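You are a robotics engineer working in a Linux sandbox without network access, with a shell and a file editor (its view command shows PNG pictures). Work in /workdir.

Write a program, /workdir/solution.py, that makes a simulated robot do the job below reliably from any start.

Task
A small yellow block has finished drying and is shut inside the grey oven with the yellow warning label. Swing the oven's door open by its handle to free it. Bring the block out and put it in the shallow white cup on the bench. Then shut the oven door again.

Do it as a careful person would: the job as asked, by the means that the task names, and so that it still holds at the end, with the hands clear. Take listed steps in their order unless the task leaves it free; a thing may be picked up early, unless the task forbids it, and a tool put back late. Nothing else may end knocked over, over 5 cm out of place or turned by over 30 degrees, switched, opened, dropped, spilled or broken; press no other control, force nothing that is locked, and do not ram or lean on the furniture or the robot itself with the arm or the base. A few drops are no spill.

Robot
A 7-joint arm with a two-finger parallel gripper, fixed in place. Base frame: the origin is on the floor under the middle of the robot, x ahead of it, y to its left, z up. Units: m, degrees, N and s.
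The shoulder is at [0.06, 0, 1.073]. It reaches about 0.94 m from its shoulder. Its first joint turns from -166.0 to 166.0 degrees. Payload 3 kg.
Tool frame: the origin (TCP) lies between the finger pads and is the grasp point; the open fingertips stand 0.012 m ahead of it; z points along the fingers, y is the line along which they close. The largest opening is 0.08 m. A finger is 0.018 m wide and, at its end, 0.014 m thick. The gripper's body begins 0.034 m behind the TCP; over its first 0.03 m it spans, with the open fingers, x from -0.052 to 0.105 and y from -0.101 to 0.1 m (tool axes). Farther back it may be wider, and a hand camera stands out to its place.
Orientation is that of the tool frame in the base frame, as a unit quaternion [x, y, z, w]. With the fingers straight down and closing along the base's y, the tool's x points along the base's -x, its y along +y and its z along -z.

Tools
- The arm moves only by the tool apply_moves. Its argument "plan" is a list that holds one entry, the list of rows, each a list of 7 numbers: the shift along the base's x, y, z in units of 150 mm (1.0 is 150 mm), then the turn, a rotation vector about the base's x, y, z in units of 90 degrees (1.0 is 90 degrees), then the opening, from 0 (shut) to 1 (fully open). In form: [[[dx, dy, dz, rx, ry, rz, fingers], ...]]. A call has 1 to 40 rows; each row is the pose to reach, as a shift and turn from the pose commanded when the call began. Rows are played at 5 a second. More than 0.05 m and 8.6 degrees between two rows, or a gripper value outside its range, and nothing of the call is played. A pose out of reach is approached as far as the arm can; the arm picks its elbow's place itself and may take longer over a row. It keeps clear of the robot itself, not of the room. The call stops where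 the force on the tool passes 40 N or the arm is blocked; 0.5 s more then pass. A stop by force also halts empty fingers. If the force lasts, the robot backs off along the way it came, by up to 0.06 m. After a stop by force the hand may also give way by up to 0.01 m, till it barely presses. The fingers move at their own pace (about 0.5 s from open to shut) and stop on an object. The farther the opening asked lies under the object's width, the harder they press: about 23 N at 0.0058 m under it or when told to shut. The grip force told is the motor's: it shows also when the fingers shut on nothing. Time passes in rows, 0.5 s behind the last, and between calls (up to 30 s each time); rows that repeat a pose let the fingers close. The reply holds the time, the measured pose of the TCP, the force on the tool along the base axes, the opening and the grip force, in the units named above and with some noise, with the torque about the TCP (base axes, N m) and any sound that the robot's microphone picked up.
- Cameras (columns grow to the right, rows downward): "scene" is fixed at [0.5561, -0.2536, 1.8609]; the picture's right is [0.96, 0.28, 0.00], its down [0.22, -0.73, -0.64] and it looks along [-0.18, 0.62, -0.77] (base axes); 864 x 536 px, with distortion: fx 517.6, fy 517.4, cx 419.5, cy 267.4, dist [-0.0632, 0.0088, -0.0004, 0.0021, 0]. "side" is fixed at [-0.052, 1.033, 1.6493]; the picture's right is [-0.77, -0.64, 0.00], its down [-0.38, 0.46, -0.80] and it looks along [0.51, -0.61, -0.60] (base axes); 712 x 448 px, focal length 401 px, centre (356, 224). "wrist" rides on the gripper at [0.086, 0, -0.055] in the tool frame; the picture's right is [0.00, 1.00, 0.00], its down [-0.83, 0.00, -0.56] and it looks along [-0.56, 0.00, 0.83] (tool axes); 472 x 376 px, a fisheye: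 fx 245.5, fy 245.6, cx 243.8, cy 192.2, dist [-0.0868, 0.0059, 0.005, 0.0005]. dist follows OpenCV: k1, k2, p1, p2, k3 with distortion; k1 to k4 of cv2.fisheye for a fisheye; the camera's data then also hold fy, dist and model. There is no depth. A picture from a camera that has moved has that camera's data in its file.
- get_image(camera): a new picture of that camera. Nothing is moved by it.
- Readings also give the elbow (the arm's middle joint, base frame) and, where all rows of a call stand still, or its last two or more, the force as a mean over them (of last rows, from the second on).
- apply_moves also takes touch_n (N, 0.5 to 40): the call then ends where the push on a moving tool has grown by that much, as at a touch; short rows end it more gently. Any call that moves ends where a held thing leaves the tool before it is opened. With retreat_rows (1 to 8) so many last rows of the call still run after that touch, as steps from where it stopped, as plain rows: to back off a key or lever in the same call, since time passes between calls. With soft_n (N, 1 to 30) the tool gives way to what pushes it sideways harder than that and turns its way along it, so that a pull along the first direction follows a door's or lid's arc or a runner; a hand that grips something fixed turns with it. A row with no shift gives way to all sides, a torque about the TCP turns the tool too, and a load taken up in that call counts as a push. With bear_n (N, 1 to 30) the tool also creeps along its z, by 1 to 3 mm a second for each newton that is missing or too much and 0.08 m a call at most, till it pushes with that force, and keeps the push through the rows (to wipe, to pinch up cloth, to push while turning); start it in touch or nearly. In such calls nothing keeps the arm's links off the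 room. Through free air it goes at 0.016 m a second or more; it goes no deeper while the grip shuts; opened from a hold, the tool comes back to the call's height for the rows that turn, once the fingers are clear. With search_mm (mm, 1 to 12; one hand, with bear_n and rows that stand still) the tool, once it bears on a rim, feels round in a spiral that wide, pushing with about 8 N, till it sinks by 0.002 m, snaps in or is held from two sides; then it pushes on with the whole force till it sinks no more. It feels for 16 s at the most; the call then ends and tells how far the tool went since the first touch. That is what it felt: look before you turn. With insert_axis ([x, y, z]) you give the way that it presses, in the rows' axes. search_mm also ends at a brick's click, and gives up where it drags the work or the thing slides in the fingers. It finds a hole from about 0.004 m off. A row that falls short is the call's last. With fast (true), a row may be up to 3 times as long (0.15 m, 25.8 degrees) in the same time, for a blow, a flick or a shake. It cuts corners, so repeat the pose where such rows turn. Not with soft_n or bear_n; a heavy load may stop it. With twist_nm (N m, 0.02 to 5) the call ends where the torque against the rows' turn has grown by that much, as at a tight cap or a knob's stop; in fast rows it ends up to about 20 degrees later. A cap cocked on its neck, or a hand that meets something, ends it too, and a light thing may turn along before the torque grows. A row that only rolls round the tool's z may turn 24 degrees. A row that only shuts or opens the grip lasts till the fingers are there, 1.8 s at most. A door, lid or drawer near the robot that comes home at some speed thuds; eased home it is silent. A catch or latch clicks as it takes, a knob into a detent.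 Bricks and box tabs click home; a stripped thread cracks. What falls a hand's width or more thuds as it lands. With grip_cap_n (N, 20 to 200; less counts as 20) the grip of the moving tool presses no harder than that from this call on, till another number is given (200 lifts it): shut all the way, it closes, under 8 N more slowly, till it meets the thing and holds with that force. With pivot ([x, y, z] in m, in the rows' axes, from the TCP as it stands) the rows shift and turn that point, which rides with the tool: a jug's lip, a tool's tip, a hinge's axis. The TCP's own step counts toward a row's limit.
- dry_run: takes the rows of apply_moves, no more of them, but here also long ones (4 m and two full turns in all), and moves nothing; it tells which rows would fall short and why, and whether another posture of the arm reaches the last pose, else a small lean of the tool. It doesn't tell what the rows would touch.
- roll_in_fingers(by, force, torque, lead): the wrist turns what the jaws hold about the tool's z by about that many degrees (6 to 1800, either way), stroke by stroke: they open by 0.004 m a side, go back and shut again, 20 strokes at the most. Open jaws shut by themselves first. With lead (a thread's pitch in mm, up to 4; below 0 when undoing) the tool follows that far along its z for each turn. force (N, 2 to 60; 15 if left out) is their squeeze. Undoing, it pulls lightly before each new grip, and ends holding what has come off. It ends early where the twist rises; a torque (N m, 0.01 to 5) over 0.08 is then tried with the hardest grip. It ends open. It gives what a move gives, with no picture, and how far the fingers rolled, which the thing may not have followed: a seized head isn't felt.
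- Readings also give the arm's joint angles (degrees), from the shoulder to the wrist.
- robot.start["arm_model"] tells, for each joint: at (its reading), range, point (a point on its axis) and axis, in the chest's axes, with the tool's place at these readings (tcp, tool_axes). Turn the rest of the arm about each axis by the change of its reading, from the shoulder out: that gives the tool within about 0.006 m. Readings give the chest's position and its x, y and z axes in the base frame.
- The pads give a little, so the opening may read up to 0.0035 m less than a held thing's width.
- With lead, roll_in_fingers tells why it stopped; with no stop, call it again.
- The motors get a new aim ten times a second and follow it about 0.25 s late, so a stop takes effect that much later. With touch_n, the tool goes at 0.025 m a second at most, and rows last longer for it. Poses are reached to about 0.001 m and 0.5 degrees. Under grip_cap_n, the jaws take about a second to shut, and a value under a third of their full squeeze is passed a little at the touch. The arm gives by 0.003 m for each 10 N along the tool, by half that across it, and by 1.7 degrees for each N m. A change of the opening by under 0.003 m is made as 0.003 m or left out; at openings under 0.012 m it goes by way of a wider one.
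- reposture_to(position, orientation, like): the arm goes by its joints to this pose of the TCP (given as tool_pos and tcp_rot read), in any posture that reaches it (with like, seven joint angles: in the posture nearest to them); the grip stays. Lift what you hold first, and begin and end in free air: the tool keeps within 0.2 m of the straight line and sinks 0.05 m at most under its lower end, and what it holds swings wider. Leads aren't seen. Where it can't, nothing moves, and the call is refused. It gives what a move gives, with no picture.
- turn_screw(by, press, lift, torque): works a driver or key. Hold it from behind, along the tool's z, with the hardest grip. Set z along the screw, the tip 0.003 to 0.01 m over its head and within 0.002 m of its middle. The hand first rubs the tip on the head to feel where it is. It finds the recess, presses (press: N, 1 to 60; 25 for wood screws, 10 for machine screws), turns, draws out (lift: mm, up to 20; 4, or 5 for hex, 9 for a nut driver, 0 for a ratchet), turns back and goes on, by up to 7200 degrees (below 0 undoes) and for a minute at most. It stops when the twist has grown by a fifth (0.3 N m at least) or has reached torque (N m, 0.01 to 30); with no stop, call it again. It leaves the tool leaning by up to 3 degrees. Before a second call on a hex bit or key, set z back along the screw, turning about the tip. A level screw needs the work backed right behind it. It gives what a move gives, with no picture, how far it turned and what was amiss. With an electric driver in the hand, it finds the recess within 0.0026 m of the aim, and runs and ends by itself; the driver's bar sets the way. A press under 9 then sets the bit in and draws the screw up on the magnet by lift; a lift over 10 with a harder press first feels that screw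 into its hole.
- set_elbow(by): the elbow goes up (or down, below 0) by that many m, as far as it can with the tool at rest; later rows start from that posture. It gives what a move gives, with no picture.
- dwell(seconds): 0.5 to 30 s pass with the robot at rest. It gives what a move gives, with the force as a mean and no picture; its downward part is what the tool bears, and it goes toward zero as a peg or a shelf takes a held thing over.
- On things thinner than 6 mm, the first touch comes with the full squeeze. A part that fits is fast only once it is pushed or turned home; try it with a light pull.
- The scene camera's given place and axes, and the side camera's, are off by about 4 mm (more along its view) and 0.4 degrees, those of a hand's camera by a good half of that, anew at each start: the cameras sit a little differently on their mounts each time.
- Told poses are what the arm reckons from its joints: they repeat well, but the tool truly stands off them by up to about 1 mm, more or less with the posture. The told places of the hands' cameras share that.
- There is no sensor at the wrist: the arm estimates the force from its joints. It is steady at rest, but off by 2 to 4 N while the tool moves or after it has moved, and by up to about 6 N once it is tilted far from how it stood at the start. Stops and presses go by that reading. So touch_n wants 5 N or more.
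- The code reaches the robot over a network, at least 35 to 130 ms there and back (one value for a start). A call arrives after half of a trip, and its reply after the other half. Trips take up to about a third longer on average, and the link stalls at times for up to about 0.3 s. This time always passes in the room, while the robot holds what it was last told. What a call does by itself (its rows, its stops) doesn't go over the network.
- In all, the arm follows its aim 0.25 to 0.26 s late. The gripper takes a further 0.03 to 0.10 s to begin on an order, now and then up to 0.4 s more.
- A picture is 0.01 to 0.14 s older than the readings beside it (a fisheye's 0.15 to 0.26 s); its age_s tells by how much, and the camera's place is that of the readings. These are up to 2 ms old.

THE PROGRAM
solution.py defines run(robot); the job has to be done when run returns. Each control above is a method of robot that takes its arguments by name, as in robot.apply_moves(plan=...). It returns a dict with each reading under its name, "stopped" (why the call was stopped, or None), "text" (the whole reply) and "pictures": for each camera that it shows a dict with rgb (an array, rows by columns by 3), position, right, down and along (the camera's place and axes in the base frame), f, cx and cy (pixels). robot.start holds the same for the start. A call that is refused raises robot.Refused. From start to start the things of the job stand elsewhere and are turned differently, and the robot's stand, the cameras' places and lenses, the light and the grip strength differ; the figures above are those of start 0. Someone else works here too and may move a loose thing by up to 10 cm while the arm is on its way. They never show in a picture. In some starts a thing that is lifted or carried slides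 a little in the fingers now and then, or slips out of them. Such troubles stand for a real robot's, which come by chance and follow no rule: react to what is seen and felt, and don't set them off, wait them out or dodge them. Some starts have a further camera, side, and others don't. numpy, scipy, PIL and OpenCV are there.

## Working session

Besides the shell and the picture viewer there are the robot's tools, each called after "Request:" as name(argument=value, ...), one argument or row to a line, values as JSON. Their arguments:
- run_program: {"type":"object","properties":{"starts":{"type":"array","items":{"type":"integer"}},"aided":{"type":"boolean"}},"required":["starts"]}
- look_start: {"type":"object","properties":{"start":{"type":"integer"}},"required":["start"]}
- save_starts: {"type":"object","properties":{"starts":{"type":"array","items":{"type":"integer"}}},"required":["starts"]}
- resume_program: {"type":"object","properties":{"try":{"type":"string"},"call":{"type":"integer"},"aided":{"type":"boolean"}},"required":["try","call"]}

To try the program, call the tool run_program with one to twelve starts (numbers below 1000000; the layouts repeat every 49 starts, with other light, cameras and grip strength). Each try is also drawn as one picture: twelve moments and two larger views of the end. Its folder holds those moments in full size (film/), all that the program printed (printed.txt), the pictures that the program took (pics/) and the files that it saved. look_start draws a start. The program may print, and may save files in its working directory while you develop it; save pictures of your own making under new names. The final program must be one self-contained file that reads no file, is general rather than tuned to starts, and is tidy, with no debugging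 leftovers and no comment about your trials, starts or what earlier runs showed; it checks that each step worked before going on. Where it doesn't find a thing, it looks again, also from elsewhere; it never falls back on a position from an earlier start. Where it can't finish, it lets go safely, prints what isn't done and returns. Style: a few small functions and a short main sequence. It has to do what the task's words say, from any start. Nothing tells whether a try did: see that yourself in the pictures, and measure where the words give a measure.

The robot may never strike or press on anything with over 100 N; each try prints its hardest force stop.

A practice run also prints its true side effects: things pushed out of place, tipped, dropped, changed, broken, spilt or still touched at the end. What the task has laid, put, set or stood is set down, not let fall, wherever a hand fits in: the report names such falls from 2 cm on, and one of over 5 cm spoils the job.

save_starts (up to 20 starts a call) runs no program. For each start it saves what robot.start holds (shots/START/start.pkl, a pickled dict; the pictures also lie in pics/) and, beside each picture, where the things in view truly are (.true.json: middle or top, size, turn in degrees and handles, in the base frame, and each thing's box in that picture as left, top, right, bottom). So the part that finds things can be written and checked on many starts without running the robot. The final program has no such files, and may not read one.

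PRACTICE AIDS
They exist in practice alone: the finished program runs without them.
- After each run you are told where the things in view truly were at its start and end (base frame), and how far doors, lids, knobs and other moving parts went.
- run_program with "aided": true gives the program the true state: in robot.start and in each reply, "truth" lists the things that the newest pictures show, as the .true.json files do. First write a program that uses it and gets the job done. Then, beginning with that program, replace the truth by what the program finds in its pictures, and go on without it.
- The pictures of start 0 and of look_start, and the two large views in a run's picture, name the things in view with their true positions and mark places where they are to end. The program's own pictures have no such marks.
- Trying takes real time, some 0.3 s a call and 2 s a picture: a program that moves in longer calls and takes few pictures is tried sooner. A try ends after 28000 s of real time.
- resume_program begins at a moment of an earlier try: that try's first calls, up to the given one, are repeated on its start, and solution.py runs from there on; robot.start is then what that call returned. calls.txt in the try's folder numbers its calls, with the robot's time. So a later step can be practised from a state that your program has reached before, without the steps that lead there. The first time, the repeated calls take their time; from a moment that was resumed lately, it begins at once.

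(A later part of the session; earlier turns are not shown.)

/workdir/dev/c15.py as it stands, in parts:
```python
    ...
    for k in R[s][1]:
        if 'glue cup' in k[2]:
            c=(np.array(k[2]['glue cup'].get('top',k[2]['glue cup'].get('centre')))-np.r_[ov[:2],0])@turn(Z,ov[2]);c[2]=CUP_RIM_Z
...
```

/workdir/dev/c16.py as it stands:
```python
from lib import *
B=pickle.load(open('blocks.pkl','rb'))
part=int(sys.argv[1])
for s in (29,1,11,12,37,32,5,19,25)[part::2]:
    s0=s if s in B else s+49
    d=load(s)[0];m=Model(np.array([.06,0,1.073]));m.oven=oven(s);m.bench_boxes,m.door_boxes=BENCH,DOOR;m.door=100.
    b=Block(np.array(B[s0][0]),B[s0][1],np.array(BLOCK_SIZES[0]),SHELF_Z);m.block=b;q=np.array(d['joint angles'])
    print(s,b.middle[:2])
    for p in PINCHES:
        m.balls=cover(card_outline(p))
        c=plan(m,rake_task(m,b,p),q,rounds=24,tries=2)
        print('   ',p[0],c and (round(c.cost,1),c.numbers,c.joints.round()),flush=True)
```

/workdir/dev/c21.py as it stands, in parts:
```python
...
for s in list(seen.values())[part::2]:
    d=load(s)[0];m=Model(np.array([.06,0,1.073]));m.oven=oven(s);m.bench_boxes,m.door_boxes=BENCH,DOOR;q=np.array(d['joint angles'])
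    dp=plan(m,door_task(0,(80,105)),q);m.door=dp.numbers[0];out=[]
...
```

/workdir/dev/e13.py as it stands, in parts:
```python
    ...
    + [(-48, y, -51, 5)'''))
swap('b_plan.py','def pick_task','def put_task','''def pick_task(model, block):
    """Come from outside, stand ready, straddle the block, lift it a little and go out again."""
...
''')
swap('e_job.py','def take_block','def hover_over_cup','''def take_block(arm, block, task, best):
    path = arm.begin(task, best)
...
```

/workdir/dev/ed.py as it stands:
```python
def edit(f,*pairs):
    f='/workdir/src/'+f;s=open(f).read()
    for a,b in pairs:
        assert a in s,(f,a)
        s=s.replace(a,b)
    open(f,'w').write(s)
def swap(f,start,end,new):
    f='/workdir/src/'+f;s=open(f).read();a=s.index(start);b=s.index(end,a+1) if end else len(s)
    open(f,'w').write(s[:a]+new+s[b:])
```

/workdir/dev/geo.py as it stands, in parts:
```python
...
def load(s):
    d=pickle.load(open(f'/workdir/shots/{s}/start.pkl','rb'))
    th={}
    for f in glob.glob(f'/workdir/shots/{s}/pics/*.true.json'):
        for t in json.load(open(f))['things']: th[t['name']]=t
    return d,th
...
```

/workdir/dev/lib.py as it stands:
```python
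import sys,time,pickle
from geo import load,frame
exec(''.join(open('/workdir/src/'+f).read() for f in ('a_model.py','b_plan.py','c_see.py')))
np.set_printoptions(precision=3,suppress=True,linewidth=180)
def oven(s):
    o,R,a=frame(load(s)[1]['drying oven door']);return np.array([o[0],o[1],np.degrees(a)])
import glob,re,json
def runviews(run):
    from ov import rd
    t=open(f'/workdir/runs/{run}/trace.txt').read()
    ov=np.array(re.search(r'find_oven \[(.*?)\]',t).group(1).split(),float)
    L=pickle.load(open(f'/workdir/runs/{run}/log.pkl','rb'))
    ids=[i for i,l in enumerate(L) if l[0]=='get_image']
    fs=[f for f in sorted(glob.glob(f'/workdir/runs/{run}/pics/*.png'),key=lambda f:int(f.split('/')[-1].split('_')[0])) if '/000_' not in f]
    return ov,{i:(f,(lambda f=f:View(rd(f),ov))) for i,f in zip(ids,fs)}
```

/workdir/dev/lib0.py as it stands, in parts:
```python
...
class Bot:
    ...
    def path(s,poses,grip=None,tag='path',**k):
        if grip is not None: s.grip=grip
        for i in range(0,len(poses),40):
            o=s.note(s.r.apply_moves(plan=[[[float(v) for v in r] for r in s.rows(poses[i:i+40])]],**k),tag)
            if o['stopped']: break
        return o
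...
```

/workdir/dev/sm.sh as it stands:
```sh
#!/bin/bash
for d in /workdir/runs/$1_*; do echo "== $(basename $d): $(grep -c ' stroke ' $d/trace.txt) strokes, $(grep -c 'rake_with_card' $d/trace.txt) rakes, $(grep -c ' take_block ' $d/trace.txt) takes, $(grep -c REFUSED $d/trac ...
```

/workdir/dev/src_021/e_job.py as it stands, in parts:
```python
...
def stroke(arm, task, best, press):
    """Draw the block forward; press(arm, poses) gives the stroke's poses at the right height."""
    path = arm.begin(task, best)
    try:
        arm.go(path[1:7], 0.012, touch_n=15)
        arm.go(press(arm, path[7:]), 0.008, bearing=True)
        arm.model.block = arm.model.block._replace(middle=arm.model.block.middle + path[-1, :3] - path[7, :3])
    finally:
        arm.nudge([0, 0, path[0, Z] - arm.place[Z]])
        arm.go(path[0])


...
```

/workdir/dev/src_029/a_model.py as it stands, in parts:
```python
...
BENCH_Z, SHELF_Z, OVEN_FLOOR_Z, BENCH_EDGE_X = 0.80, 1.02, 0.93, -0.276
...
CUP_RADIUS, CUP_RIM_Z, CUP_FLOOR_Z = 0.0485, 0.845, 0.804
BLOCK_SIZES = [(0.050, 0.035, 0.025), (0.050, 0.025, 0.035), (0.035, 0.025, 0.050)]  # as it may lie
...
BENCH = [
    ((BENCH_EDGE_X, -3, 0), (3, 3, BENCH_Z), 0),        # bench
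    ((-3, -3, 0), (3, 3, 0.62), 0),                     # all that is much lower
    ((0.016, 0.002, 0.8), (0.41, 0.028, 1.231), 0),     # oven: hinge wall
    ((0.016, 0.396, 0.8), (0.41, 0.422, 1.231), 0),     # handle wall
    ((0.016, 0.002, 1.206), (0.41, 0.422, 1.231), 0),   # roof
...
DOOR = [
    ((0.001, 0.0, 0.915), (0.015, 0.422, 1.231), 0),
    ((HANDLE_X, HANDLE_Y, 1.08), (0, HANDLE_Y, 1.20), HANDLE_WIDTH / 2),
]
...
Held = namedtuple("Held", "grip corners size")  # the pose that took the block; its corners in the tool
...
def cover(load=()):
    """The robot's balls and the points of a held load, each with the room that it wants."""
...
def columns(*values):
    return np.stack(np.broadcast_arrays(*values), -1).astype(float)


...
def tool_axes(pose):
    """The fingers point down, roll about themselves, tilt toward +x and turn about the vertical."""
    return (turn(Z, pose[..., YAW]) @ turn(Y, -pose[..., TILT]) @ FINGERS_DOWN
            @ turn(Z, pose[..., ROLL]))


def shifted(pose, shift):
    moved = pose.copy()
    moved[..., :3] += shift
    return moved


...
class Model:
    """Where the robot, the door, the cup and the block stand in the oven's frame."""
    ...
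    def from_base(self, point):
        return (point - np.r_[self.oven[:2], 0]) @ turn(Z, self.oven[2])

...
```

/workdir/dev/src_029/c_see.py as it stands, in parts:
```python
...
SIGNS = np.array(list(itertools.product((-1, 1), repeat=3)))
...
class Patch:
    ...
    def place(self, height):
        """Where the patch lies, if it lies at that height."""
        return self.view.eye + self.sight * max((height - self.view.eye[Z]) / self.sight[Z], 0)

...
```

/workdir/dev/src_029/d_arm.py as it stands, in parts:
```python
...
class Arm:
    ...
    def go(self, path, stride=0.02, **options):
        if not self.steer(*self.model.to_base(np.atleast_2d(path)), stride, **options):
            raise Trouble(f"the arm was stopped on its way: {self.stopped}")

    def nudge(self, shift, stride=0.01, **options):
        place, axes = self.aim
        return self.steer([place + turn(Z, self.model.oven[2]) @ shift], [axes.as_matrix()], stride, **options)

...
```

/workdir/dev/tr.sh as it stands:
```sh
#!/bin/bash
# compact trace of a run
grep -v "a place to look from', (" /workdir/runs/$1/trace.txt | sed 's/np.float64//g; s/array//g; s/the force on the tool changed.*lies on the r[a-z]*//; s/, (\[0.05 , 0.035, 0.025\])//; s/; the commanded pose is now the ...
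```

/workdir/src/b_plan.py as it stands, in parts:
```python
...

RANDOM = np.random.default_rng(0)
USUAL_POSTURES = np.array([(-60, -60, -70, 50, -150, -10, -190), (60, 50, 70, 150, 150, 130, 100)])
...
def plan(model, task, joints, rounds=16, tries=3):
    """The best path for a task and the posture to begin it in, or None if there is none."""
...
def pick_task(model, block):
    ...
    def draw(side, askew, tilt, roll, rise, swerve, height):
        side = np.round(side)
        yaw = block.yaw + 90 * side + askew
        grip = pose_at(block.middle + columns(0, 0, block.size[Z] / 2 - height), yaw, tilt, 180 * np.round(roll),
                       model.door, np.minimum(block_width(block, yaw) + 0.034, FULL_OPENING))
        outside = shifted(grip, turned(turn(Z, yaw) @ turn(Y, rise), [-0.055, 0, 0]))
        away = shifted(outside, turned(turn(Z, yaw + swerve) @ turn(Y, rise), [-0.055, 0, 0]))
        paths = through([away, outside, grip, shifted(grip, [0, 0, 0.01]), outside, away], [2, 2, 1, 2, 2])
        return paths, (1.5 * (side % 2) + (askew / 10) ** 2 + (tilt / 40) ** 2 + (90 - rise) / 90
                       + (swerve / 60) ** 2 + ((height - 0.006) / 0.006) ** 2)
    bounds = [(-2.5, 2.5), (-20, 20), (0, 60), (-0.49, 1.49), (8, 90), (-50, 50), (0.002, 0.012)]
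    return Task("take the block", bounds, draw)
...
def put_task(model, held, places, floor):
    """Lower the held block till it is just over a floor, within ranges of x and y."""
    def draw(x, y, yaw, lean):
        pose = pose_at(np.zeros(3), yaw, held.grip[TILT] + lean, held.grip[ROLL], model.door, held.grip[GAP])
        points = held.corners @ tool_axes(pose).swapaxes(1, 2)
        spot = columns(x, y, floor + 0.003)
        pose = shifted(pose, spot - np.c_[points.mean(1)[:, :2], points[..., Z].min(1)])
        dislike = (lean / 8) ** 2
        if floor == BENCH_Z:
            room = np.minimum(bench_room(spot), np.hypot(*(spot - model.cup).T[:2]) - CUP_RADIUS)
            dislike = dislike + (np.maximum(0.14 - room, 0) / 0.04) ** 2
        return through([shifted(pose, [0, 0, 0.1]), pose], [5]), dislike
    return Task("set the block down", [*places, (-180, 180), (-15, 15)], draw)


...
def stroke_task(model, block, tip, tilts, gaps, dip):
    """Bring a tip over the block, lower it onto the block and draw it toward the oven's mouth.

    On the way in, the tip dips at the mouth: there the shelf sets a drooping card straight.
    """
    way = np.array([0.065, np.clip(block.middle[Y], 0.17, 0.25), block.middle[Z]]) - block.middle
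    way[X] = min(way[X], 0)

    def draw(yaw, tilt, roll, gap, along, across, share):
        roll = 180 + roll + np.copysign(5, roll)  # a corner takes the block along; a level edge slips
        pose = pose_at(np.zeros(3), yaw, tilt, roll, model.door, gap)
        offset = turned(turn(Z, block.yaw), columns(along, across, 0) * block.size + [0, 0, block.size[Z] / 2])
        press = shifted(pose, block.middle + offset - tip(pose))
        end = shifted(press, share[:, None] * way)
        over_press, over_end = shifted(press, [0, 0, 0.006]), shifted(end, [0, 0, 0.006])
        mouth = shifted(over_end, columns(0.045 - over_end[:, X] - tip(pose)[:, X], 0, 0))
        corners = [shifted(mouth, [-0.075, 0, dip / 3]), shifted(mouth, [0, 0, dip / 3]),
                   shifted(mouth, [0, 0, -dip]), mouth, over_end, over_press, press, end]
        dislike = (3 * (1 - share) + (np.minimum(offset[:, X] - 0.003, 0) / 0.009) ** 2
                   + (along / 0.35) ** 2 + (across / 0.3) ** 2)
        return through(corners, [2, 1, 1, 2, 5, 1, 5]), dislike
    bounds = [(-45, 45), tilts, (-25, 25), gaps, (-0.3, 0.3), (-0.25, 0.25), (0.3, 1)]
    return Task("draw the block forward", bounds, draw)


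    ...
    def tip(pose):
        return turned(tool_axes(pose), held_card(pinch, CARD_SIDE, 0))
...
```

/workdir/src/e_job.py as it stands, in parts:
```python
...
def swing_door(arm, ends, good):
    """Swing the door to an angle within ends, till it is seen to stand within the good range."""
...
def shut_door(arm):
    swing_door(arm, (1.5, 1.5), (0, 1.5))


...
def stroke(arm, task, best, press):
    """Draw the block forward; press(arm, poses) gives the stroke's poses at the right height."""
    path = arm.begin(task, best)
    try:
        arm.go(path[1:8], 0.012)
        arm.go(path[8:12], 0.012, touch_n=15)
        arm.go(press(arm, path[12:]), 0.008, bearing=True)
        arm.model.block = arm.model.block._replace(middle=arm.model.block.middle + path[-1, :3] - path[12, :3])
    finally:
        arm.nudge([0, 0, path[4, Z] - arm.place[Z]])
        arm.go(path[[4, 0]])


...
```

```bash
cd /workdir; dev/tr.sh 030_start103 175 | grep -v "STOP.*apply_moves [56] " | tail -32
```

```text
117 slide_card ('Fmax 4', 0.0801) 5.4s
124 spot_block (([0.117, 0.164, 1.032]), 145) 0.1s
124 plan ('take the block', ((11.6), [-1.862, 18.666, 58.548, 0.963, 8.0, 8.097, 0.003], [41, 43, -38, 85, -40, 11, -105])) 1.4s
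135 take_block ('Fmax 3', 0.035) 2.2s
135 plan ('set the block down', ((1.0), [-0.124, 0.286, -32.73, -2.937], [64, 44, -43, 100, -50, 29, -70])) 1.1s
142 put_block ('Fmax 3', 0.0448) 3.1s
147 spot_cup None 0.1s
147 spot_block (([-0.123,  0.288,  0.812]), 148) 0.1s
147 plan ('take the block', ((0.5), [-2.5, -0.052, 0.729, 1.42, 90.0, 0.028, 0.005], [24, 41, -2, 80, 1, 59, -126])) 2.0s
157 take_block ('Fmax 4', 0.0343) 2.3s
157 plan ('set the block down', ((1.4), [-0.21, 0.512, -13.277, -1.008], [37, 51, 5, 61, -4, 68, -125])) 1.2s
161 spot_cup [-0.208  0.508  0.845] 0.1s
165 put_block ('Fmax 3', 0.0434) 3.6s
170 spot_cup [-0.209  0.506  0.845] 0.1s
170 spot_block (([-0.209,  0.506,  0.817]), 0) 0.0s
170 plan ('swing the door', ((1.0), [1.5, 1.178, 51.374, 48.551, 55.445, 1.089, 0.145, 13.141], [-64, 16, 32, 83, 28, 121, -130])) 3.6s
  STOP 189 apply_moves 8 stopped in row 8:  [-2.2, 4.7, 0.0] 0.0119
191 pull_handle ('Fmax 6', 0.0399) 5.8s
196 spot_door ((1.6), (([-0.005,  0.002, -0.95 ]), (0.136308730126415)), 'believed 0.0') 0.1s
196 plan ('swing the door', ((0.3), [1.5, 1.178, 54.625, 58.208, 54.644, 0.2, -0.159, -0.9], [-100, -36, 116, 90, 12, 22, 25])) 3.6s
  STOP 212 apply_moves 8 stopped in row 3:  [0.2, 0.6, 1.2] 0.0119
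214 pull_handle ('Fmax 9', 0.0399) 5.7s
219 spot_door ((1.8), (([-0.006,  0.003, -0.801]), (0.10323576365982094)), 'believed 0.0') 0.1s
219 plan ('swing the door', ((0.3), [1.5, 1.178, 54.693, 56.003, 54.482, -2.535, -0.437, -1.905], [-100, -36, 117, 90, 6, 23, 32])) 3.4s
  STOP 235 apply_moves 8 stopped in row 2:  [-4.0, 1.0, 0.4] 0.0119
237 pull_handle ('Fmax 9', 0.0399) 5.4s
242 spot_door ((2.0), (([-0.007,  0.005, -0.644]), (0.10170141342632076)), 'believed 0.0') 0.1s
242 plan ('swing the door', ((0.3), [1.5, 1.178, 53.62, 55.704, 53.564, -3.019, -1.197, -2.776], [-101, -36, 117, 89, 7, 25, 31])) 3.6s
  STOP 258 apply_moves 8 stopped in row 3:  [-3.4, 1.3, 0.6] 0.0115
260 pull_handle ('Fmax 12', 0.0395) 5.9s
265 spot_door ((1.8), (([-0.005,  0.002, -0.483]), (0.1253391920579814)), 'believed 0.0') 0.1s
cpu 113 calls 266
```

```bash
cd /workdir/dev; cat c21.py | head -30; cat geo.py | head -30; cat > c26.py <<'EOF'
from lib import *
part=int(sys.argv[1])
for s in list(range(49))[part::2]:
    d,T=load(s);m=Model(np.array([.06,0,1.073]));m.oven=oven(s);m.bench_boxes,m.door_boxes=BENCH,DOOR;m.door=100.
    q=np.array(d['joint angles'])
    c=T.get('glue cup')
    if c is None: print(s,'no cup');continue
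    top=np.array(c.get('top',c.get('centre')));m.cup=np.r_[m.from_base(top)[:2],CUP_RIM_Z]
    out=[]
    for tilt in (0,10,20,30,40):
      for roll in (0,180):
        size=np.array(BLOCK_SIZES[0]);grip=np.array([0,0,0.8185,0,tilt,roll,100,0.044])
        corners=np.array([0,0,.8125])+SIGNS*size/2
        h=Held(grip,(corners-grip[:3])@tool_axes(grip),size);m.balls=cover(h.corners)
        b=plan(m,put_task(m,h,[(v,v) for v in m.cup[:2]],CUP_FLOOR_Z),q,rounds=12,tries=1)
        out.append('    -    ' if b is None else '%4.1f/%+3.0f '%(b.cost,b.numbers[3]))
    print('%2d'%s,'%.2f'%np.hypot(top[0]-.06,top[1]),m.cup[:2].round(2),''.join(out),flush=True)
EOF
(OMP_NUM_THREADS=1 python c26.py 0 > /tmp/a0.txt 2>&1 &  OMP_NUM_THREADS=1 python c26.py 1 > /tmp/a1.txt 2>&1; wait); cat /tmp/a0.txt /tmp/a1.txt | sort -k2 -n | tail -32
```

```text
from lib import *
B=pickle.load(open('blocks.pkl','rb'))
part=int(sys.argv[1]);seen={}
for s in range(49): seen.setdefault(tuple(oven(s).round(2)),s)
for s in list(seen.values())[part::2]:
    d=load(s)[0];m=Model(np.array([.06,0,1.073]));m.oven=oven(s);m.bench_boxes,m.door_boxes=BENCH,DOOR;q=np.array(d['joint angles'])
    dp=plan(m,door_task(0,(80,105)),q);m.door=dp.numbers[0];out=[]
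    for y,yaw in ((.17,30),(.17,60),(.25,45),(.25,120),(.25,150),(.17,135)):
        b=block_at(np.array([0.065,y]),yaw,BLOCK_SIZES[0],SHELF_Z);m.block=b
        p=plan(m,pick_task(m,b),q,tries=2)
        if p:
            tr=m.follow(p.joints[None],p.path[None]);c=m.clearance(m.ball_places(tr,p.path[None,:,GAP]),m.door)[0]
            out.append('%4.1f/%2.0f/%3.0f/%d'%(p.cost,c[:,m.balls.side==0].min()*1000,p.numbers[1],round(p.numbers[3])))
        else: out.append('None')
    print(s,m.from_base(m.shoulder)[:2],'door %.0f'%m.door,*out,flush=True)
import pickle,json,glob,numpy as np,cv2
def load(s):
    d=pickle.load(open(f'/workdir/shots/{s}/start.pkl','rb'))
    th={}
    for f in glob.glob(f'/workdir/shots/{s}/pics/*.true.json'):
        for t in json.load(open(f))['things']: th[t['name']]=t
    return d,th
def frame(D):
    """oven frame: x into the oven, y toward handle, z up; origin pivot on floor"""
    c=np.array(D['centre']);p=np.array(D['pivot'])
    a=np.degrees(np.arctan2(*(c-p)[1::-1]))-90+2+0*D['now']
    a=np.radians(round(a/45)*45)
    R=np.array([[np.cos(a),-np.sin(a),0],[np.sin(a),np.cos(a),0],[0,0,1]])
    return np.array([p[0],p[1],0]),R,a
def project(pic,P):
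    P=np.asarray(P,float)
    Rc=np.array([pic['right'],pic['down'],pic['along']])
    q=(P-pic['position'])@Rc.T
    k=pic.get('dist');
    if pic.get('model')=='fisheye':
        r=np.hypot(q[...,0],q[...,1]);t=np.arctan2(r,q[...,2]);t2=t*t
        s=t*(1+t2*(k[0]+t2*(k[1]+t2*(k[2]+t2*k[3]))))/np.maximum(r,1e-9)
        x,y=q[...,0]*s,q[...,1]*s
    else:
        x,y=q[...,0]/q[...,2],q[...,1]/q[...,2]
        if k is not None:
            r2=x*x+y*y;g=1+r2*(k[0]+r2*(k[1]+r2*k[4]))
            x,y=x*g+2*k[2]*x*y+k[3]*(r2+2*x*x),y*g+k[2]*(r2+2*y*y)+2*k[3]*x*y
    return np.stack([pic['f']*x+pic['cx'],pic.get('fy',pic['f'])*y+pic['cy']],-1)
def warp(pic,o,ex,ey,nx,ny):
15 0.68 [-0.2   0.51]  2.0/ -2  2.0/ +2  2.1/ -4  2.1/ -4  2.7/ -6  2.7/ -6  3.6/ -8  3.7/ -8  5.1/-12  5.2/-12 
13 0.70 [-0.21  0.55]  2.1/ +2  2.1/ -2  2.2/ -4  2.2/ -4  2.7/ -6  2.7/ -6  3.6/ -8  3.7/ -8  5.1/-12  5.2/-12 
36 0.70 [-0.11  0.41]  2.0/ +2  2.0/ -2  2.1/ -4  2.1/ -4  2.6/ -6  2.7/ -6  3.6/ -8  3.7/ -9  5.1/-12  5.3/-12 
38 0.70 [-0.1   0.48]  2.0/ +2  2.0/ -2  2.1/ -4  2.1/ -4  2.6/ -6  2.7/ -6  3.6/ -8  3.7/ -8  5.1/-12  5.2/-12 
45 0.71 [-0.13  0.47]  2.0/ -2  2.0/ +2  2.1/ -4  2.1/ -4  2.6/ -6  2.6/ -6  3.6/ -8  3.6/ -8  5.1/-12  5.2/-12 
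27 0.72 [-0.14  0.55]  2.0/ +2  2.0/ -2  2.1/ -4  2.1/ -4  2.6/ -6  2.7/ -6  3.6/ -8  3.6/ -8  5.1/-12  5.2/-12 
47 0.73 [-0.22  0.61]  2.0/ +2  2.0/ -2  2.1/ -4  2.1/ -4  2.6/ -6  2.7/ -6  3.6/ -8  3.7/ -8  5.1/-12  5.3/-12 
24 0.74 [-0.14  0.47]  2.1/ +2  2.1/ -2  2.2/ -4  2.2/ -4  2.7/ -6  2.8/ -6  3.6/ -8  3.8/ -8  5.1/-12  5.3/-12 
37 0.74 [-0.2   0.53]  2.0/ +2  2.0/ -2  2.1/ -4  2.2/ -4  2.7/ -6  2.7/ -6  3.6/ -8  3.7/ -8  5.1/-12  5.2/-12 
 6 0.75 [-0.18  0.49]  2.2/ +2  2.2/ -2  2.3/ -4  2.3/ -4  2.8/ -6  2.8/ -6  3.7/ -8  3.8/ -8  5.3/-12  5.3/-12 
 2 0.76 [-0.09  0.46]  2.0/ +2  2.0/ -2  2.1/ -4  2.2/ -4  2.6/ -6  2.7/ -6  3.6/ -8  3.8/ -8  5.1/-12  5.4/-12 
40 0.76 [0.05 0.53]  2.5/ -3  2.8/ +1  3.0/ -6  2.7/ -5  5.1/-11  4.5/-11  8.4/-15  7.6/-15 14.0/-12 14.2/-12 
 5 0.77 [-0.21  0.51]  2.1/ +2  2.1/ -2  2.2/ -4  2.3/ -4  2.7/ -6  2.8/ -6  3.6/ -8  3.8/ -8  5.1/-12  5.3/-12 
12 0.77 [-0.18  0.57]  2.1/ +2  2.1/ -2  2.2/ -4  2.2/ -4  2.7/ -6  2.8/ -6  3.6/ -8  3.8/ -8  5.1/-12  5.3/-12 
48 0.77 [-0.18  0.63]  2.0/ +2  2.0/ -2  2.1/ -4  2.2/ -4  2.6/ -6  3.0/ -6  3.5/ -8  3.9/ -8  5.1/-12  5.4/-12 
 3 0.78 [-0.08  0.54]  2.1/ -2  2.1/ +2  2.2/ -4  2.2/ -4  2.7/ -6  2.7/ -6  3.6/ -8  3.7/ -8  5.1/-12  5.3/-12 
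22 0.78 [-0.19  0.61]  2.1/ +2  2.1/ -2  2.2/ -4  2.3/ -4  2.7/ -6  2.9/ -6  3.6/ -8  3.9/ -8  5.1/-12  5.3/-12 
33 0.78 [-0.13  0.6 ]  2.2/ +3  2.2/ -3  2.2/ -3  2.9/ -6  2.7/ -5  3.0/ -5  3.6/ -8  3.8/ -8  5.1/-12  5.3/-12 
 0 0.79 [-0.03  0.5 ]  2.1/ +2  2.1/ -2  2.2/ -4  2.5/ -7  2.7/ -6  3.0/ -6  3.6/ -8  4.0/ -8  5.1/-12  5.5/-12 
19 0.79 [-0.13  0.47]  2.1/ +2  2.1/ -2  2.2/ -4  2.3/ -4  2.7/ -6  2.8/ -6  3.6/ -8  3.8/ -8  5.1/-12  5.3/-12 
25 0.79 [-0.07  0.4 ]  2.1/ +2  2.1/ -2  2.2/ -4  2.8/ -8  2.7/ -6  3.8/ -5  3.6/ -8  3.9/ -8  5.1/-12  5.4/-12 
28 0.79 [-0.16  0.45]  2.0/ +2  2.0/ -2  2.1/ -4  2.1/ -4  2.6/ -6  2.7/ -6  3.5/ -8  3.6/ -8  5.0/-12  5.2/-12 
11 0.80 [-0.12  0.44]  2.1/ +2  2.1/ -2  2.2/ -3  2.3/ -3  2.7/ -6  2.8/ -6  3.6/ -8  3.7/ -8  5.1/-12  5.3/-12 
16 0.80 [-0.1   0.41]  2.1/ +2  2.1/ -2  2.2/ -3  2.3/ -4  2.7/ -6  3.0/ -6  3.6/ -8  3.9/ -8  5.1/-12  5.5/-12 
32 0.80 [-0.1   0.52]  2.1/ +2  2.1/ -2  2.2/ -4  2.3/ -4  2.7/ -6  2.8/ -6  3.6/ -8  3.8/ -8  5.1/-12  5.3/-12 
23 0.81 [-0.23  0.67]  2.3/ +4  2.3/ -4  2.2/ -3  2.5/ -3  2.7/ -6  2.9/ -6  3.6/ -8  3.8/ -8  5.1/-12  5.4/-12 
39 0.81 [0.15 0.5 ]  4.4/ +7  4.4/ -7  3.7/ +3  7.8/-15  3.8/ -5 12.2/-15  5.2/ -9 10.4/ -7  7.4/-15  9.3/-12 
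29 0.83 [-0.04  0.54]  2.9/ +7  2.9/ -7  2.4/ -2  2.7/ -2  2.7/ -6  3.1/ -5  3.7/ -8  4.0/ -8  5.2/-12  5.5/-12 
43 0.83 [-0.05  0.58]  4.5/+10  4.5/-10  3.0/ +4  8.0/+10  3.0/ -5     -     3.7/ -8  7.3/ -8  5.2/-12  7.8/-12 
18 0.85 [-0.17  0.78]     -        -     3.7/ +7  4.0/ +7  4.0/ -3  4.4/ -3  3.7/ -8  4.1/ -8  5.1/-12  5.6/-12 
 1 0.87 [-0.06  0.51]     -        -     4.5/+10  4.8/+10     -        -     3.8/ -8  4.2/ -8  5.2/-12  5.6/-12 
26 0.89 [-0.18  0.79]     -        -        -        -        -        -        -        -        -        -    
```

```bash
cd /workdir/dev; cat /tmp/a0.txt /tmp/a1.txt | sort -k2 -n | head -17 | cut -c1-125; cat > c27.py <<'EOF'
from lib import *
s=int(sys.argv[1])
d,T=load(s);m=Model(np.array([.06,0,1.073]));m.oven=oven(s);m.bench_boxes,m.door_boxes=BENCH,DOOR;m.door=100.
q=np.array(d['joint angles']);c=T.get('glue cup');print(c)
top=np.array(c.get('top',c.get('centre')));m.cup=np.r_[m.from_base(top)[:2],CUP_RIM_Z]
for off in (0,0.012):
  for up in (0,0.01):
    out=[]
    for tilt in (10,20,30,40,50):
        size=np.array(BLOCK_SIZES[0]);grip=np.array([0,0,0.8185,0,tilt,0,100,0.044])
        corners=np.array([0,0,.8125])+SIGNS*size/2
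        h=Held(grip,(corners-grip[:3])@tool_axes(grip),size);m.balls=cover(h.corners)
        b=plan(m,put_task(m,h,[(v-off,v+off) for v in m.cup[:2]],CUP_FLOOR_Z+up),q,rounds=24,tries=2)
        out.append('    -    ' if b is None else '%4.1f/%+3.0f '%(b.cost,b.numbers[3]))
    print(off,up,''.join(out),flush=True)
EOF
(OMP_NUM_THREADS=1 python c27.py 26 > /tmp/a0.txt 2>&1 &  OMP_NUM_THREADS=1 python c27.py 1 > /tmp/a1.txt 2>&1; wait); cat /tmp/a0.txt /tmp/a1.txt
```

```text
30 no cup
42 0.40 [-0.14  0.51]  2.1/ -2  2.1/ +2  2.2/ -4  2.2/ -4  2.8/ -6  2.6/ -6  3.8/ -8  3.6/ -8  5.3/-12  5.1/-12 
10 0.41 [-0.21  0.41]  2.1/ -2  2.1/ +2  2.3/ -4  2.2/ -4  2.9/ -6  2.7/ -6  3.8/ -8  3.6/ -8  5.3/-12  5.1/-12 
21 0.44 [-0.17  0.6 ]  2.1/ -2  2.1/ +2  2.2/ -4  2.2/ -4  2.8/ -6  2.7/ -6  3.8/ -8  3.7/ -8  5.3/-12  5.3/-12 
 7 0.52 [-0.2   0.45]  2.0/ -2  2.0/ +2  2.1/ -4  2.1/ -4  2.7/ -6  2.6/ -6  3.7/ -8  3.6/ -8  5.2/-12  5.1/-12 
 9 0.53 [-0.07  0.6 ]  3.8/ +9  3.8/ -8  2.9/ +3  3.5/ +3  2.9/ -5  3.4/ -5  3.7/ -8  4.1/ -8  5.3/-12  5.6/-12 
 8 0.55 [-0.05  0.49]  2.1/ +2  2.1/ -2  2.2/ -4  2.1/ -4  2.7/ -6  2.7/ -6  3.6/ -8  3.7/ -8  5.2/-12  5.2/-12 
14 0.56 [-0.21  0.85]  2.0/ -2  2.0/ +2  2.2/ -4  2.1/ -4  2.7/ -6  2.7/ -6  3.7/ -8  3.6/ -8  5.2/-12  5.2/-12 
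41 0.58 [-0.23  0.4 ]  2.0/ -2  2.0/ +2  2.1/ -4  2.1/ -4  2.6/ -6  2.6/ -6  3.6/ -8  3.6/ -8  5.1/-12  5.1/-12 
34 0.59 [0.08 0.54]  2.6/ -3  2.6/ +2  2.9/ -4  2.7/ -3  3.7/ -8  4.2/ -7  5.8/-13  6.6/-13 11.3/-15 12.4/-15 
20 0.60 [-0.11  0.41]  2.0/ +2  2.0/ -2  2.1/ -4  2.2/ -4  2.6/ -6  2.7/ -6  3.6/ -8  3.7/ -8  5.1/-12  5.2/-12 
46 0.64 [-0.13  0.28]  2.0/ -2  2.0/ +2  2.1/ -4  2.1/ -4  2.6/ -6  2.6/ -6  3.6/ -8  3.6/ -8  5.1/-12  5.2/-12 
 4 0.65 [-0.19  0.4 ]  2.0/ -2  2.0/ +2  2.1/ -4  2.1/ -4  2.7/ -6  2.6/ -6  3.6/ -8  3.6/ -8  5.1/-12  5.2/-12 
35 0.65 [-0.01  0.5 ]  2.0/ +2  2.0/ -2  2.1/ -4  2.4/ -3  2.6/ -6  2.9/ -6  3.6/ -8  4.0/ -8  5.1/-12  5.6/-12 
44 0.65 [-0.22  0.48]  2.0/ -2  2.0/ +2  2.1/ -4  2.1/ -4  2.7/ -6  2.6/ -6  3.6/ -8  3.6/ -8  5.1/-12  5.1/-12 
17 0.66 [-0.11  0.39]  2.0/ +2  2.0/ -2  2.1/ -4  2.1/ -4  2.7/ -6  2.7/ -6  3.6/ -8  3.8/ -8  5.1/-12  5.3/-12 
31 0.67 [-0.09  0.34]  2.0/ -2  2.0/ +2  2.1/ -4  2.1/ -4  2.6/ -6  2.8/ -6  3.6/ -8  3.8/ -8  5.1/-12  5.3/-12 
{'name': 'glue cup', 'top': [0.631, 0.682, 0.804], 'size': [0.063, 0.063], 'yaw': -128.0}
0 0     -        -        -        -        -    
0 0.01     -     3.4/+11  2.5/ +2  2.5/ -6  3.5/-10 
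0.012 0     -        -        -        -        -    
0.012 0.01  5.4/+15  3.1/ +8  2.2/ +4  2.2/ -4  3.1/ -8 
{'name': 'glue cup', 'top': [0.802, 0.45, 0.804], 'size': [0.063, 0.063], 'yaw': 108.0}
0 0  4.5/+10     -     3.8/ -8  5.2/-12     -    
0 0.01  2.8/+11  1.3/ +2  1.5/ -5  2.2/ -7  3.4/-10 
0.012 0  4.4/+11     -     3.8/ -8  5.0/-13     -    
0.012 0.01  2.2/ +8  1.2/ +3  1.3/ -3  1.8/ -5  2.9/ -8 
```

```bash
cd /workdir/dev; cat > /tmp/e.py <<'EOF'
from ed import *
edit('b_plan.py',
('''        return paths, (1.5 * (side % 2) + (askew / 10) ** 2 + (tilt / 40) ** 2 + (90 - rise) / 90
                       + (swerve / 60) ** 2 + ((height - 0.006) / 0.006) ** 2)
''','''        unfit = (tilt / 40) ** 2 if block.floor == SHELF_Z else ((tilt - CUP_TILT) / 8) ** 2 + 2 * np.round(roll)
        return paths, (1.5 * (side % 2) + (askew / 10) ** 2 + unfit + (90 - rise) / 90
                       + (swerve / 60) ** 2 + ((height - 0.006) / 0.006) ** 2)
'''),
('RANDOM = np','CUP_TILT = 18  # a grip with this tilt gets into near and far cups alike\nRANDOM = np'),
('''    """Lower the held block till it is just over a floor, within ranges of x and y."""
    def draw(x, y, yaw, lean):''','''    """Lower the held block to a floor, or as near to it as can be, within ranges of x and y."""
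    def draw(x, y, yaw, lean, short):'''),
('floor + 0.003)','floor + 0.003 + short)'),
('dislike = (lean / 8) ** 2','dislike = (lean / 8) ** 2 + short / 0.002'),
('(-180, 180), (-15, 15)], draw)','(-180, 180), (-15, 25), (0, 0.025)], draw)'),
('On the way in, the tip dips at the mouth: there the shelf sets a drooping card straight.','Before the block the tip dips, so that the shelf sets a drooping card straight.'),
('def draw(yaw, tilt, roll, gap, along, across, share):','def draw(yaw, tilt, roll, gap, along, across, share, early):'),
('''        mouth = shifted(over_end, columns(0.045 - over_end[:, X] - tip(pose)[:, X], 0, 0))
        corners = [shifted(mouth, [-0.075, 0, dip / 3]), shifted(mouth, [0, 0, dip / 3]),
                   shifted(mouth, [0, 0, -dip]), mouth, over_end, over_press, press, end]
''','''        outside = shifted(over_end, columns(-0.03 - over_end[:, X] - tip(pose)[:, X], 0, dip / 3))
        before = shifted(over_press, np.minimum(early / max(np.linalg.norm(way), 0.06), 1)[:, None] * way)
        corners = [outside, over_end, before, shifted(before, [0, 0, -dip]), before, over_press, press, end]
'''),
('+ (along / 0.35) ** 2 + (across / 0.3) ** 2)','+ (along / 0.35) ** 2 + (across / 0.3) ** 2 + 5 * early)'),
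('[2, 1, 1, 2, 5, 1, 5]','[3, 3, 1, 1, 3, 1, 5]'),
('(-0.25, 0.25), (0.3, 1)]','(-0.25, 0.25), (0.3, 1), (0.06, 0.2)]'))
edit('e_job.py',
('''        arm.go(path[1:8], 0.012)
        arm.go(path[8:12], 0.012, touch_n=15)
''','''        arm.go(path[1:7], 0.012, touch_n=15)
        arm.go(path[7:9], 0.012)
        arm.go(path[9:12], 0.012, touch_n=15)
'''),
('''        arm.nudge([0, 0, path[4, Z] - arm.place[Z]])
        arm.go(path[[4, 0]])
''','''        arm.nudge([0, 0, path[3, Z] - arm.place[Z]])
        arm.go(path[[3, 0]])
'''),
('swing_door(arm, (1.5, 1.5), (0, 1.5))','swing_door(arm, (1.5, 1.5), (0, 3))'))
EOF
PYTHONPATH=. python /tmp/e.py; (OMP_NUM_THREADS=1 python c16.py 0 > /tmp/a0.txt 2>&1 &  OMP_NUM_THREADS=1 python c16.py 1 > /tmp/a1.txt 2>&1; wait); cat /tmp/a0.txt /tmp/a1.txt | sed 's/np.float64//g; s/array//g' | cut -c1-110
```

```text
29 [0.202 0.078]
    0.022 ((1.7), ([-26.684,  81.111,  11.972,   0.004,   0.029,  -0.039,   1.   ,   0.079]), ([  -3.,    6., 
    0.013 ((1.6), ([-26.031,  75.889,  12.637,   0.004,   0.03 ,  -0.039,   1.   ,   0.068]), ([ -25.,    4., 
    0.005 ((1.5), ([-25.417,  72.36 ,  12.352,   0.004,   0.026,  -0.038,   1.   ,   0.06 ]), ([ -18.,    3., 
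11 [0.145 0.361]
    0.022 ((1.7), ([ 4.385, 82.   , -1.074,  0.004,  0.009,  0.023,  1.   ,  0.06 ]), ([  16.,   13.,    5.,  
    0.013 ((1.4), ([ 3.08 , 76.745, -0.24 ,  0.004,  0.008,  0.04 ,  1.   ,  0.06 ]), ([  13.,   12.,    8.,  
    0.005 ((1.4), ([ 0.975, 73.406,  0.017,  0.004,  0.002,  0.042,  1.   ,  0.06 ]), ([  19.,   12.,    3.,  
37 [0.231 0.244]
    0.022 ((3.8), ([-9.298, 80.839, 13.781,  0.004, -0.078, -0.054,  1.   ,  0.069]), ([ -46.,   21.,   66.,  
    0.013 ((2.6), ([ 20.278,  76.183, -10.917,   0.004,   0.005,  -0.018,   1.   ,   0.073]), ([ 53.,  11., -4
    0.005 ((2.0), ([-4.87 , 72.389, 11.827,  0.004,  0.028, -0.006,  1.   ,  0.062]), ([ -22.,    9.,   36.,  
5 [0.247 0.14 ]
    0.022 ((13.1), ([-12.005,  81.629,  19.421,   0.004,  -0.3  ,  -0.25 ,   0.644,   0.072]), ([  87.,   47.,
    0.013 ((6.2), ([ -8.661,  74.546, -17.196,   0.004,  -0.131,  -0.1  ,   0.983,   0.087]), ([  87.,   55., 
    0.005 ((3.9), ([-10.057,  70.569, -21.329,   0.004,  -0.071,  -0.063,   1.   ,   0.084]), ([  40.,    9., 
25 [0.246 0.335]
    0.022 None
    0.013 None
    0.005 ((8.2), ([20.11 , 72.606, -9.858,  0.004, -0.261, -0.134,  0.791,  0.071]), ([ 88.,  72., -93., 127.
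1 [0.189 0.061]
    0.022 ((1.8), ([-30.657,  81.615,   6.332,   0.004,  -0.03 ,   0.039,   1.   ,   0.071]), ([  40.,   17., 
    0.013 ((1.6), ([-29.533,  76.492,   6.937,   0.004,  -0.02 ,   0.051,   1.   ,   0.06 ]), ([  38.,   15., 
    0.005 ((1.6), ([-27.976,  72.852,   5.58 ,   0.004,  -0.009,   0.045,   1.   ,   0.06 ]), ([  26.,   13., 
12 [0.255 0.274]
    0.022 ((3.2), ([-2.557, 80.936, 13.153,  0.004,  0.004, -0.045,  1.   ,  0.1  ]), ([  -0.,    4.,   20.,  
    0.013 ((2.6), ([ -1.186,  75.703, -14.142,   0.004,   0.02 ,  -0.021,   1.   ,   0.097]), ([  -9.,    3., 
    0.005 ((2.2), ([ -1.812,  72.027, -15.152,   0.004,   0.03 ,  -0.028,   1.   ,   0.091]), ([  -9.,    2., 
32 [0.264 0.322]
    0.022 ((7.7), ([ 28.957,  81.121, -11.097,   0.004,  -0.221,  -0.085,   0.836,   0.119]), ([ 94.,  36., -8
    0.013 ((5.0), ([25.964, 76.225, -6.555,  0.004, -0.124, -0.057,  1.   ,  0.109]), ([ 73.,   4., -63., 127.
    0.005 ((3.5), ([25.066, 72.821, -5.41 ,  0.004, -0.02 , -0.02 ,  1.   ,  0.105]), ([ 62.,   2., -49., 126.
19 [0.254 0.158]
    0.022 ((12.6), ([-14.072,  78.975,  21.868,   0.004,  -0.3  ,  -0.25 ,   0.763,   0.077]), ([ 83.,  62., -
    0.013 ((8.2), ([-8.163, 76.325,  5.692,  0.004, -0.261, -0.08 ,  0.945,  0.073]), ([ -18.,    9.,   32.,  
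    0.005 ((4.7), ([ -8.409,  71.676, -15.829,   0.004,  -0.126,  -0.026,   1.   ,   0.088]), ([ -17.,    8., 
```

```bash
cd /workdir/dev; cat > /tmp/e.py <<'EOF'
from ed import *
edit('e_job.py',
('''        arm.go(path[1:7], 0.012, touch_n=15)
        arm.go(path[7:9], 0.012)
        arm.go(path[9:12], 0.012, touch_n=15)
''','''        arm.go(path[1:4], 0.012)
        arm.go(path[4:12], 0.012, touch_n=15)
'''))
EOF
PYTHONPATH=. python /tmp/e.py; cd ..; cat src/*.py dev/spy2.py > solution.py; python -c "import solution"; rm -f trace.txt
```

```text
(no output)
```

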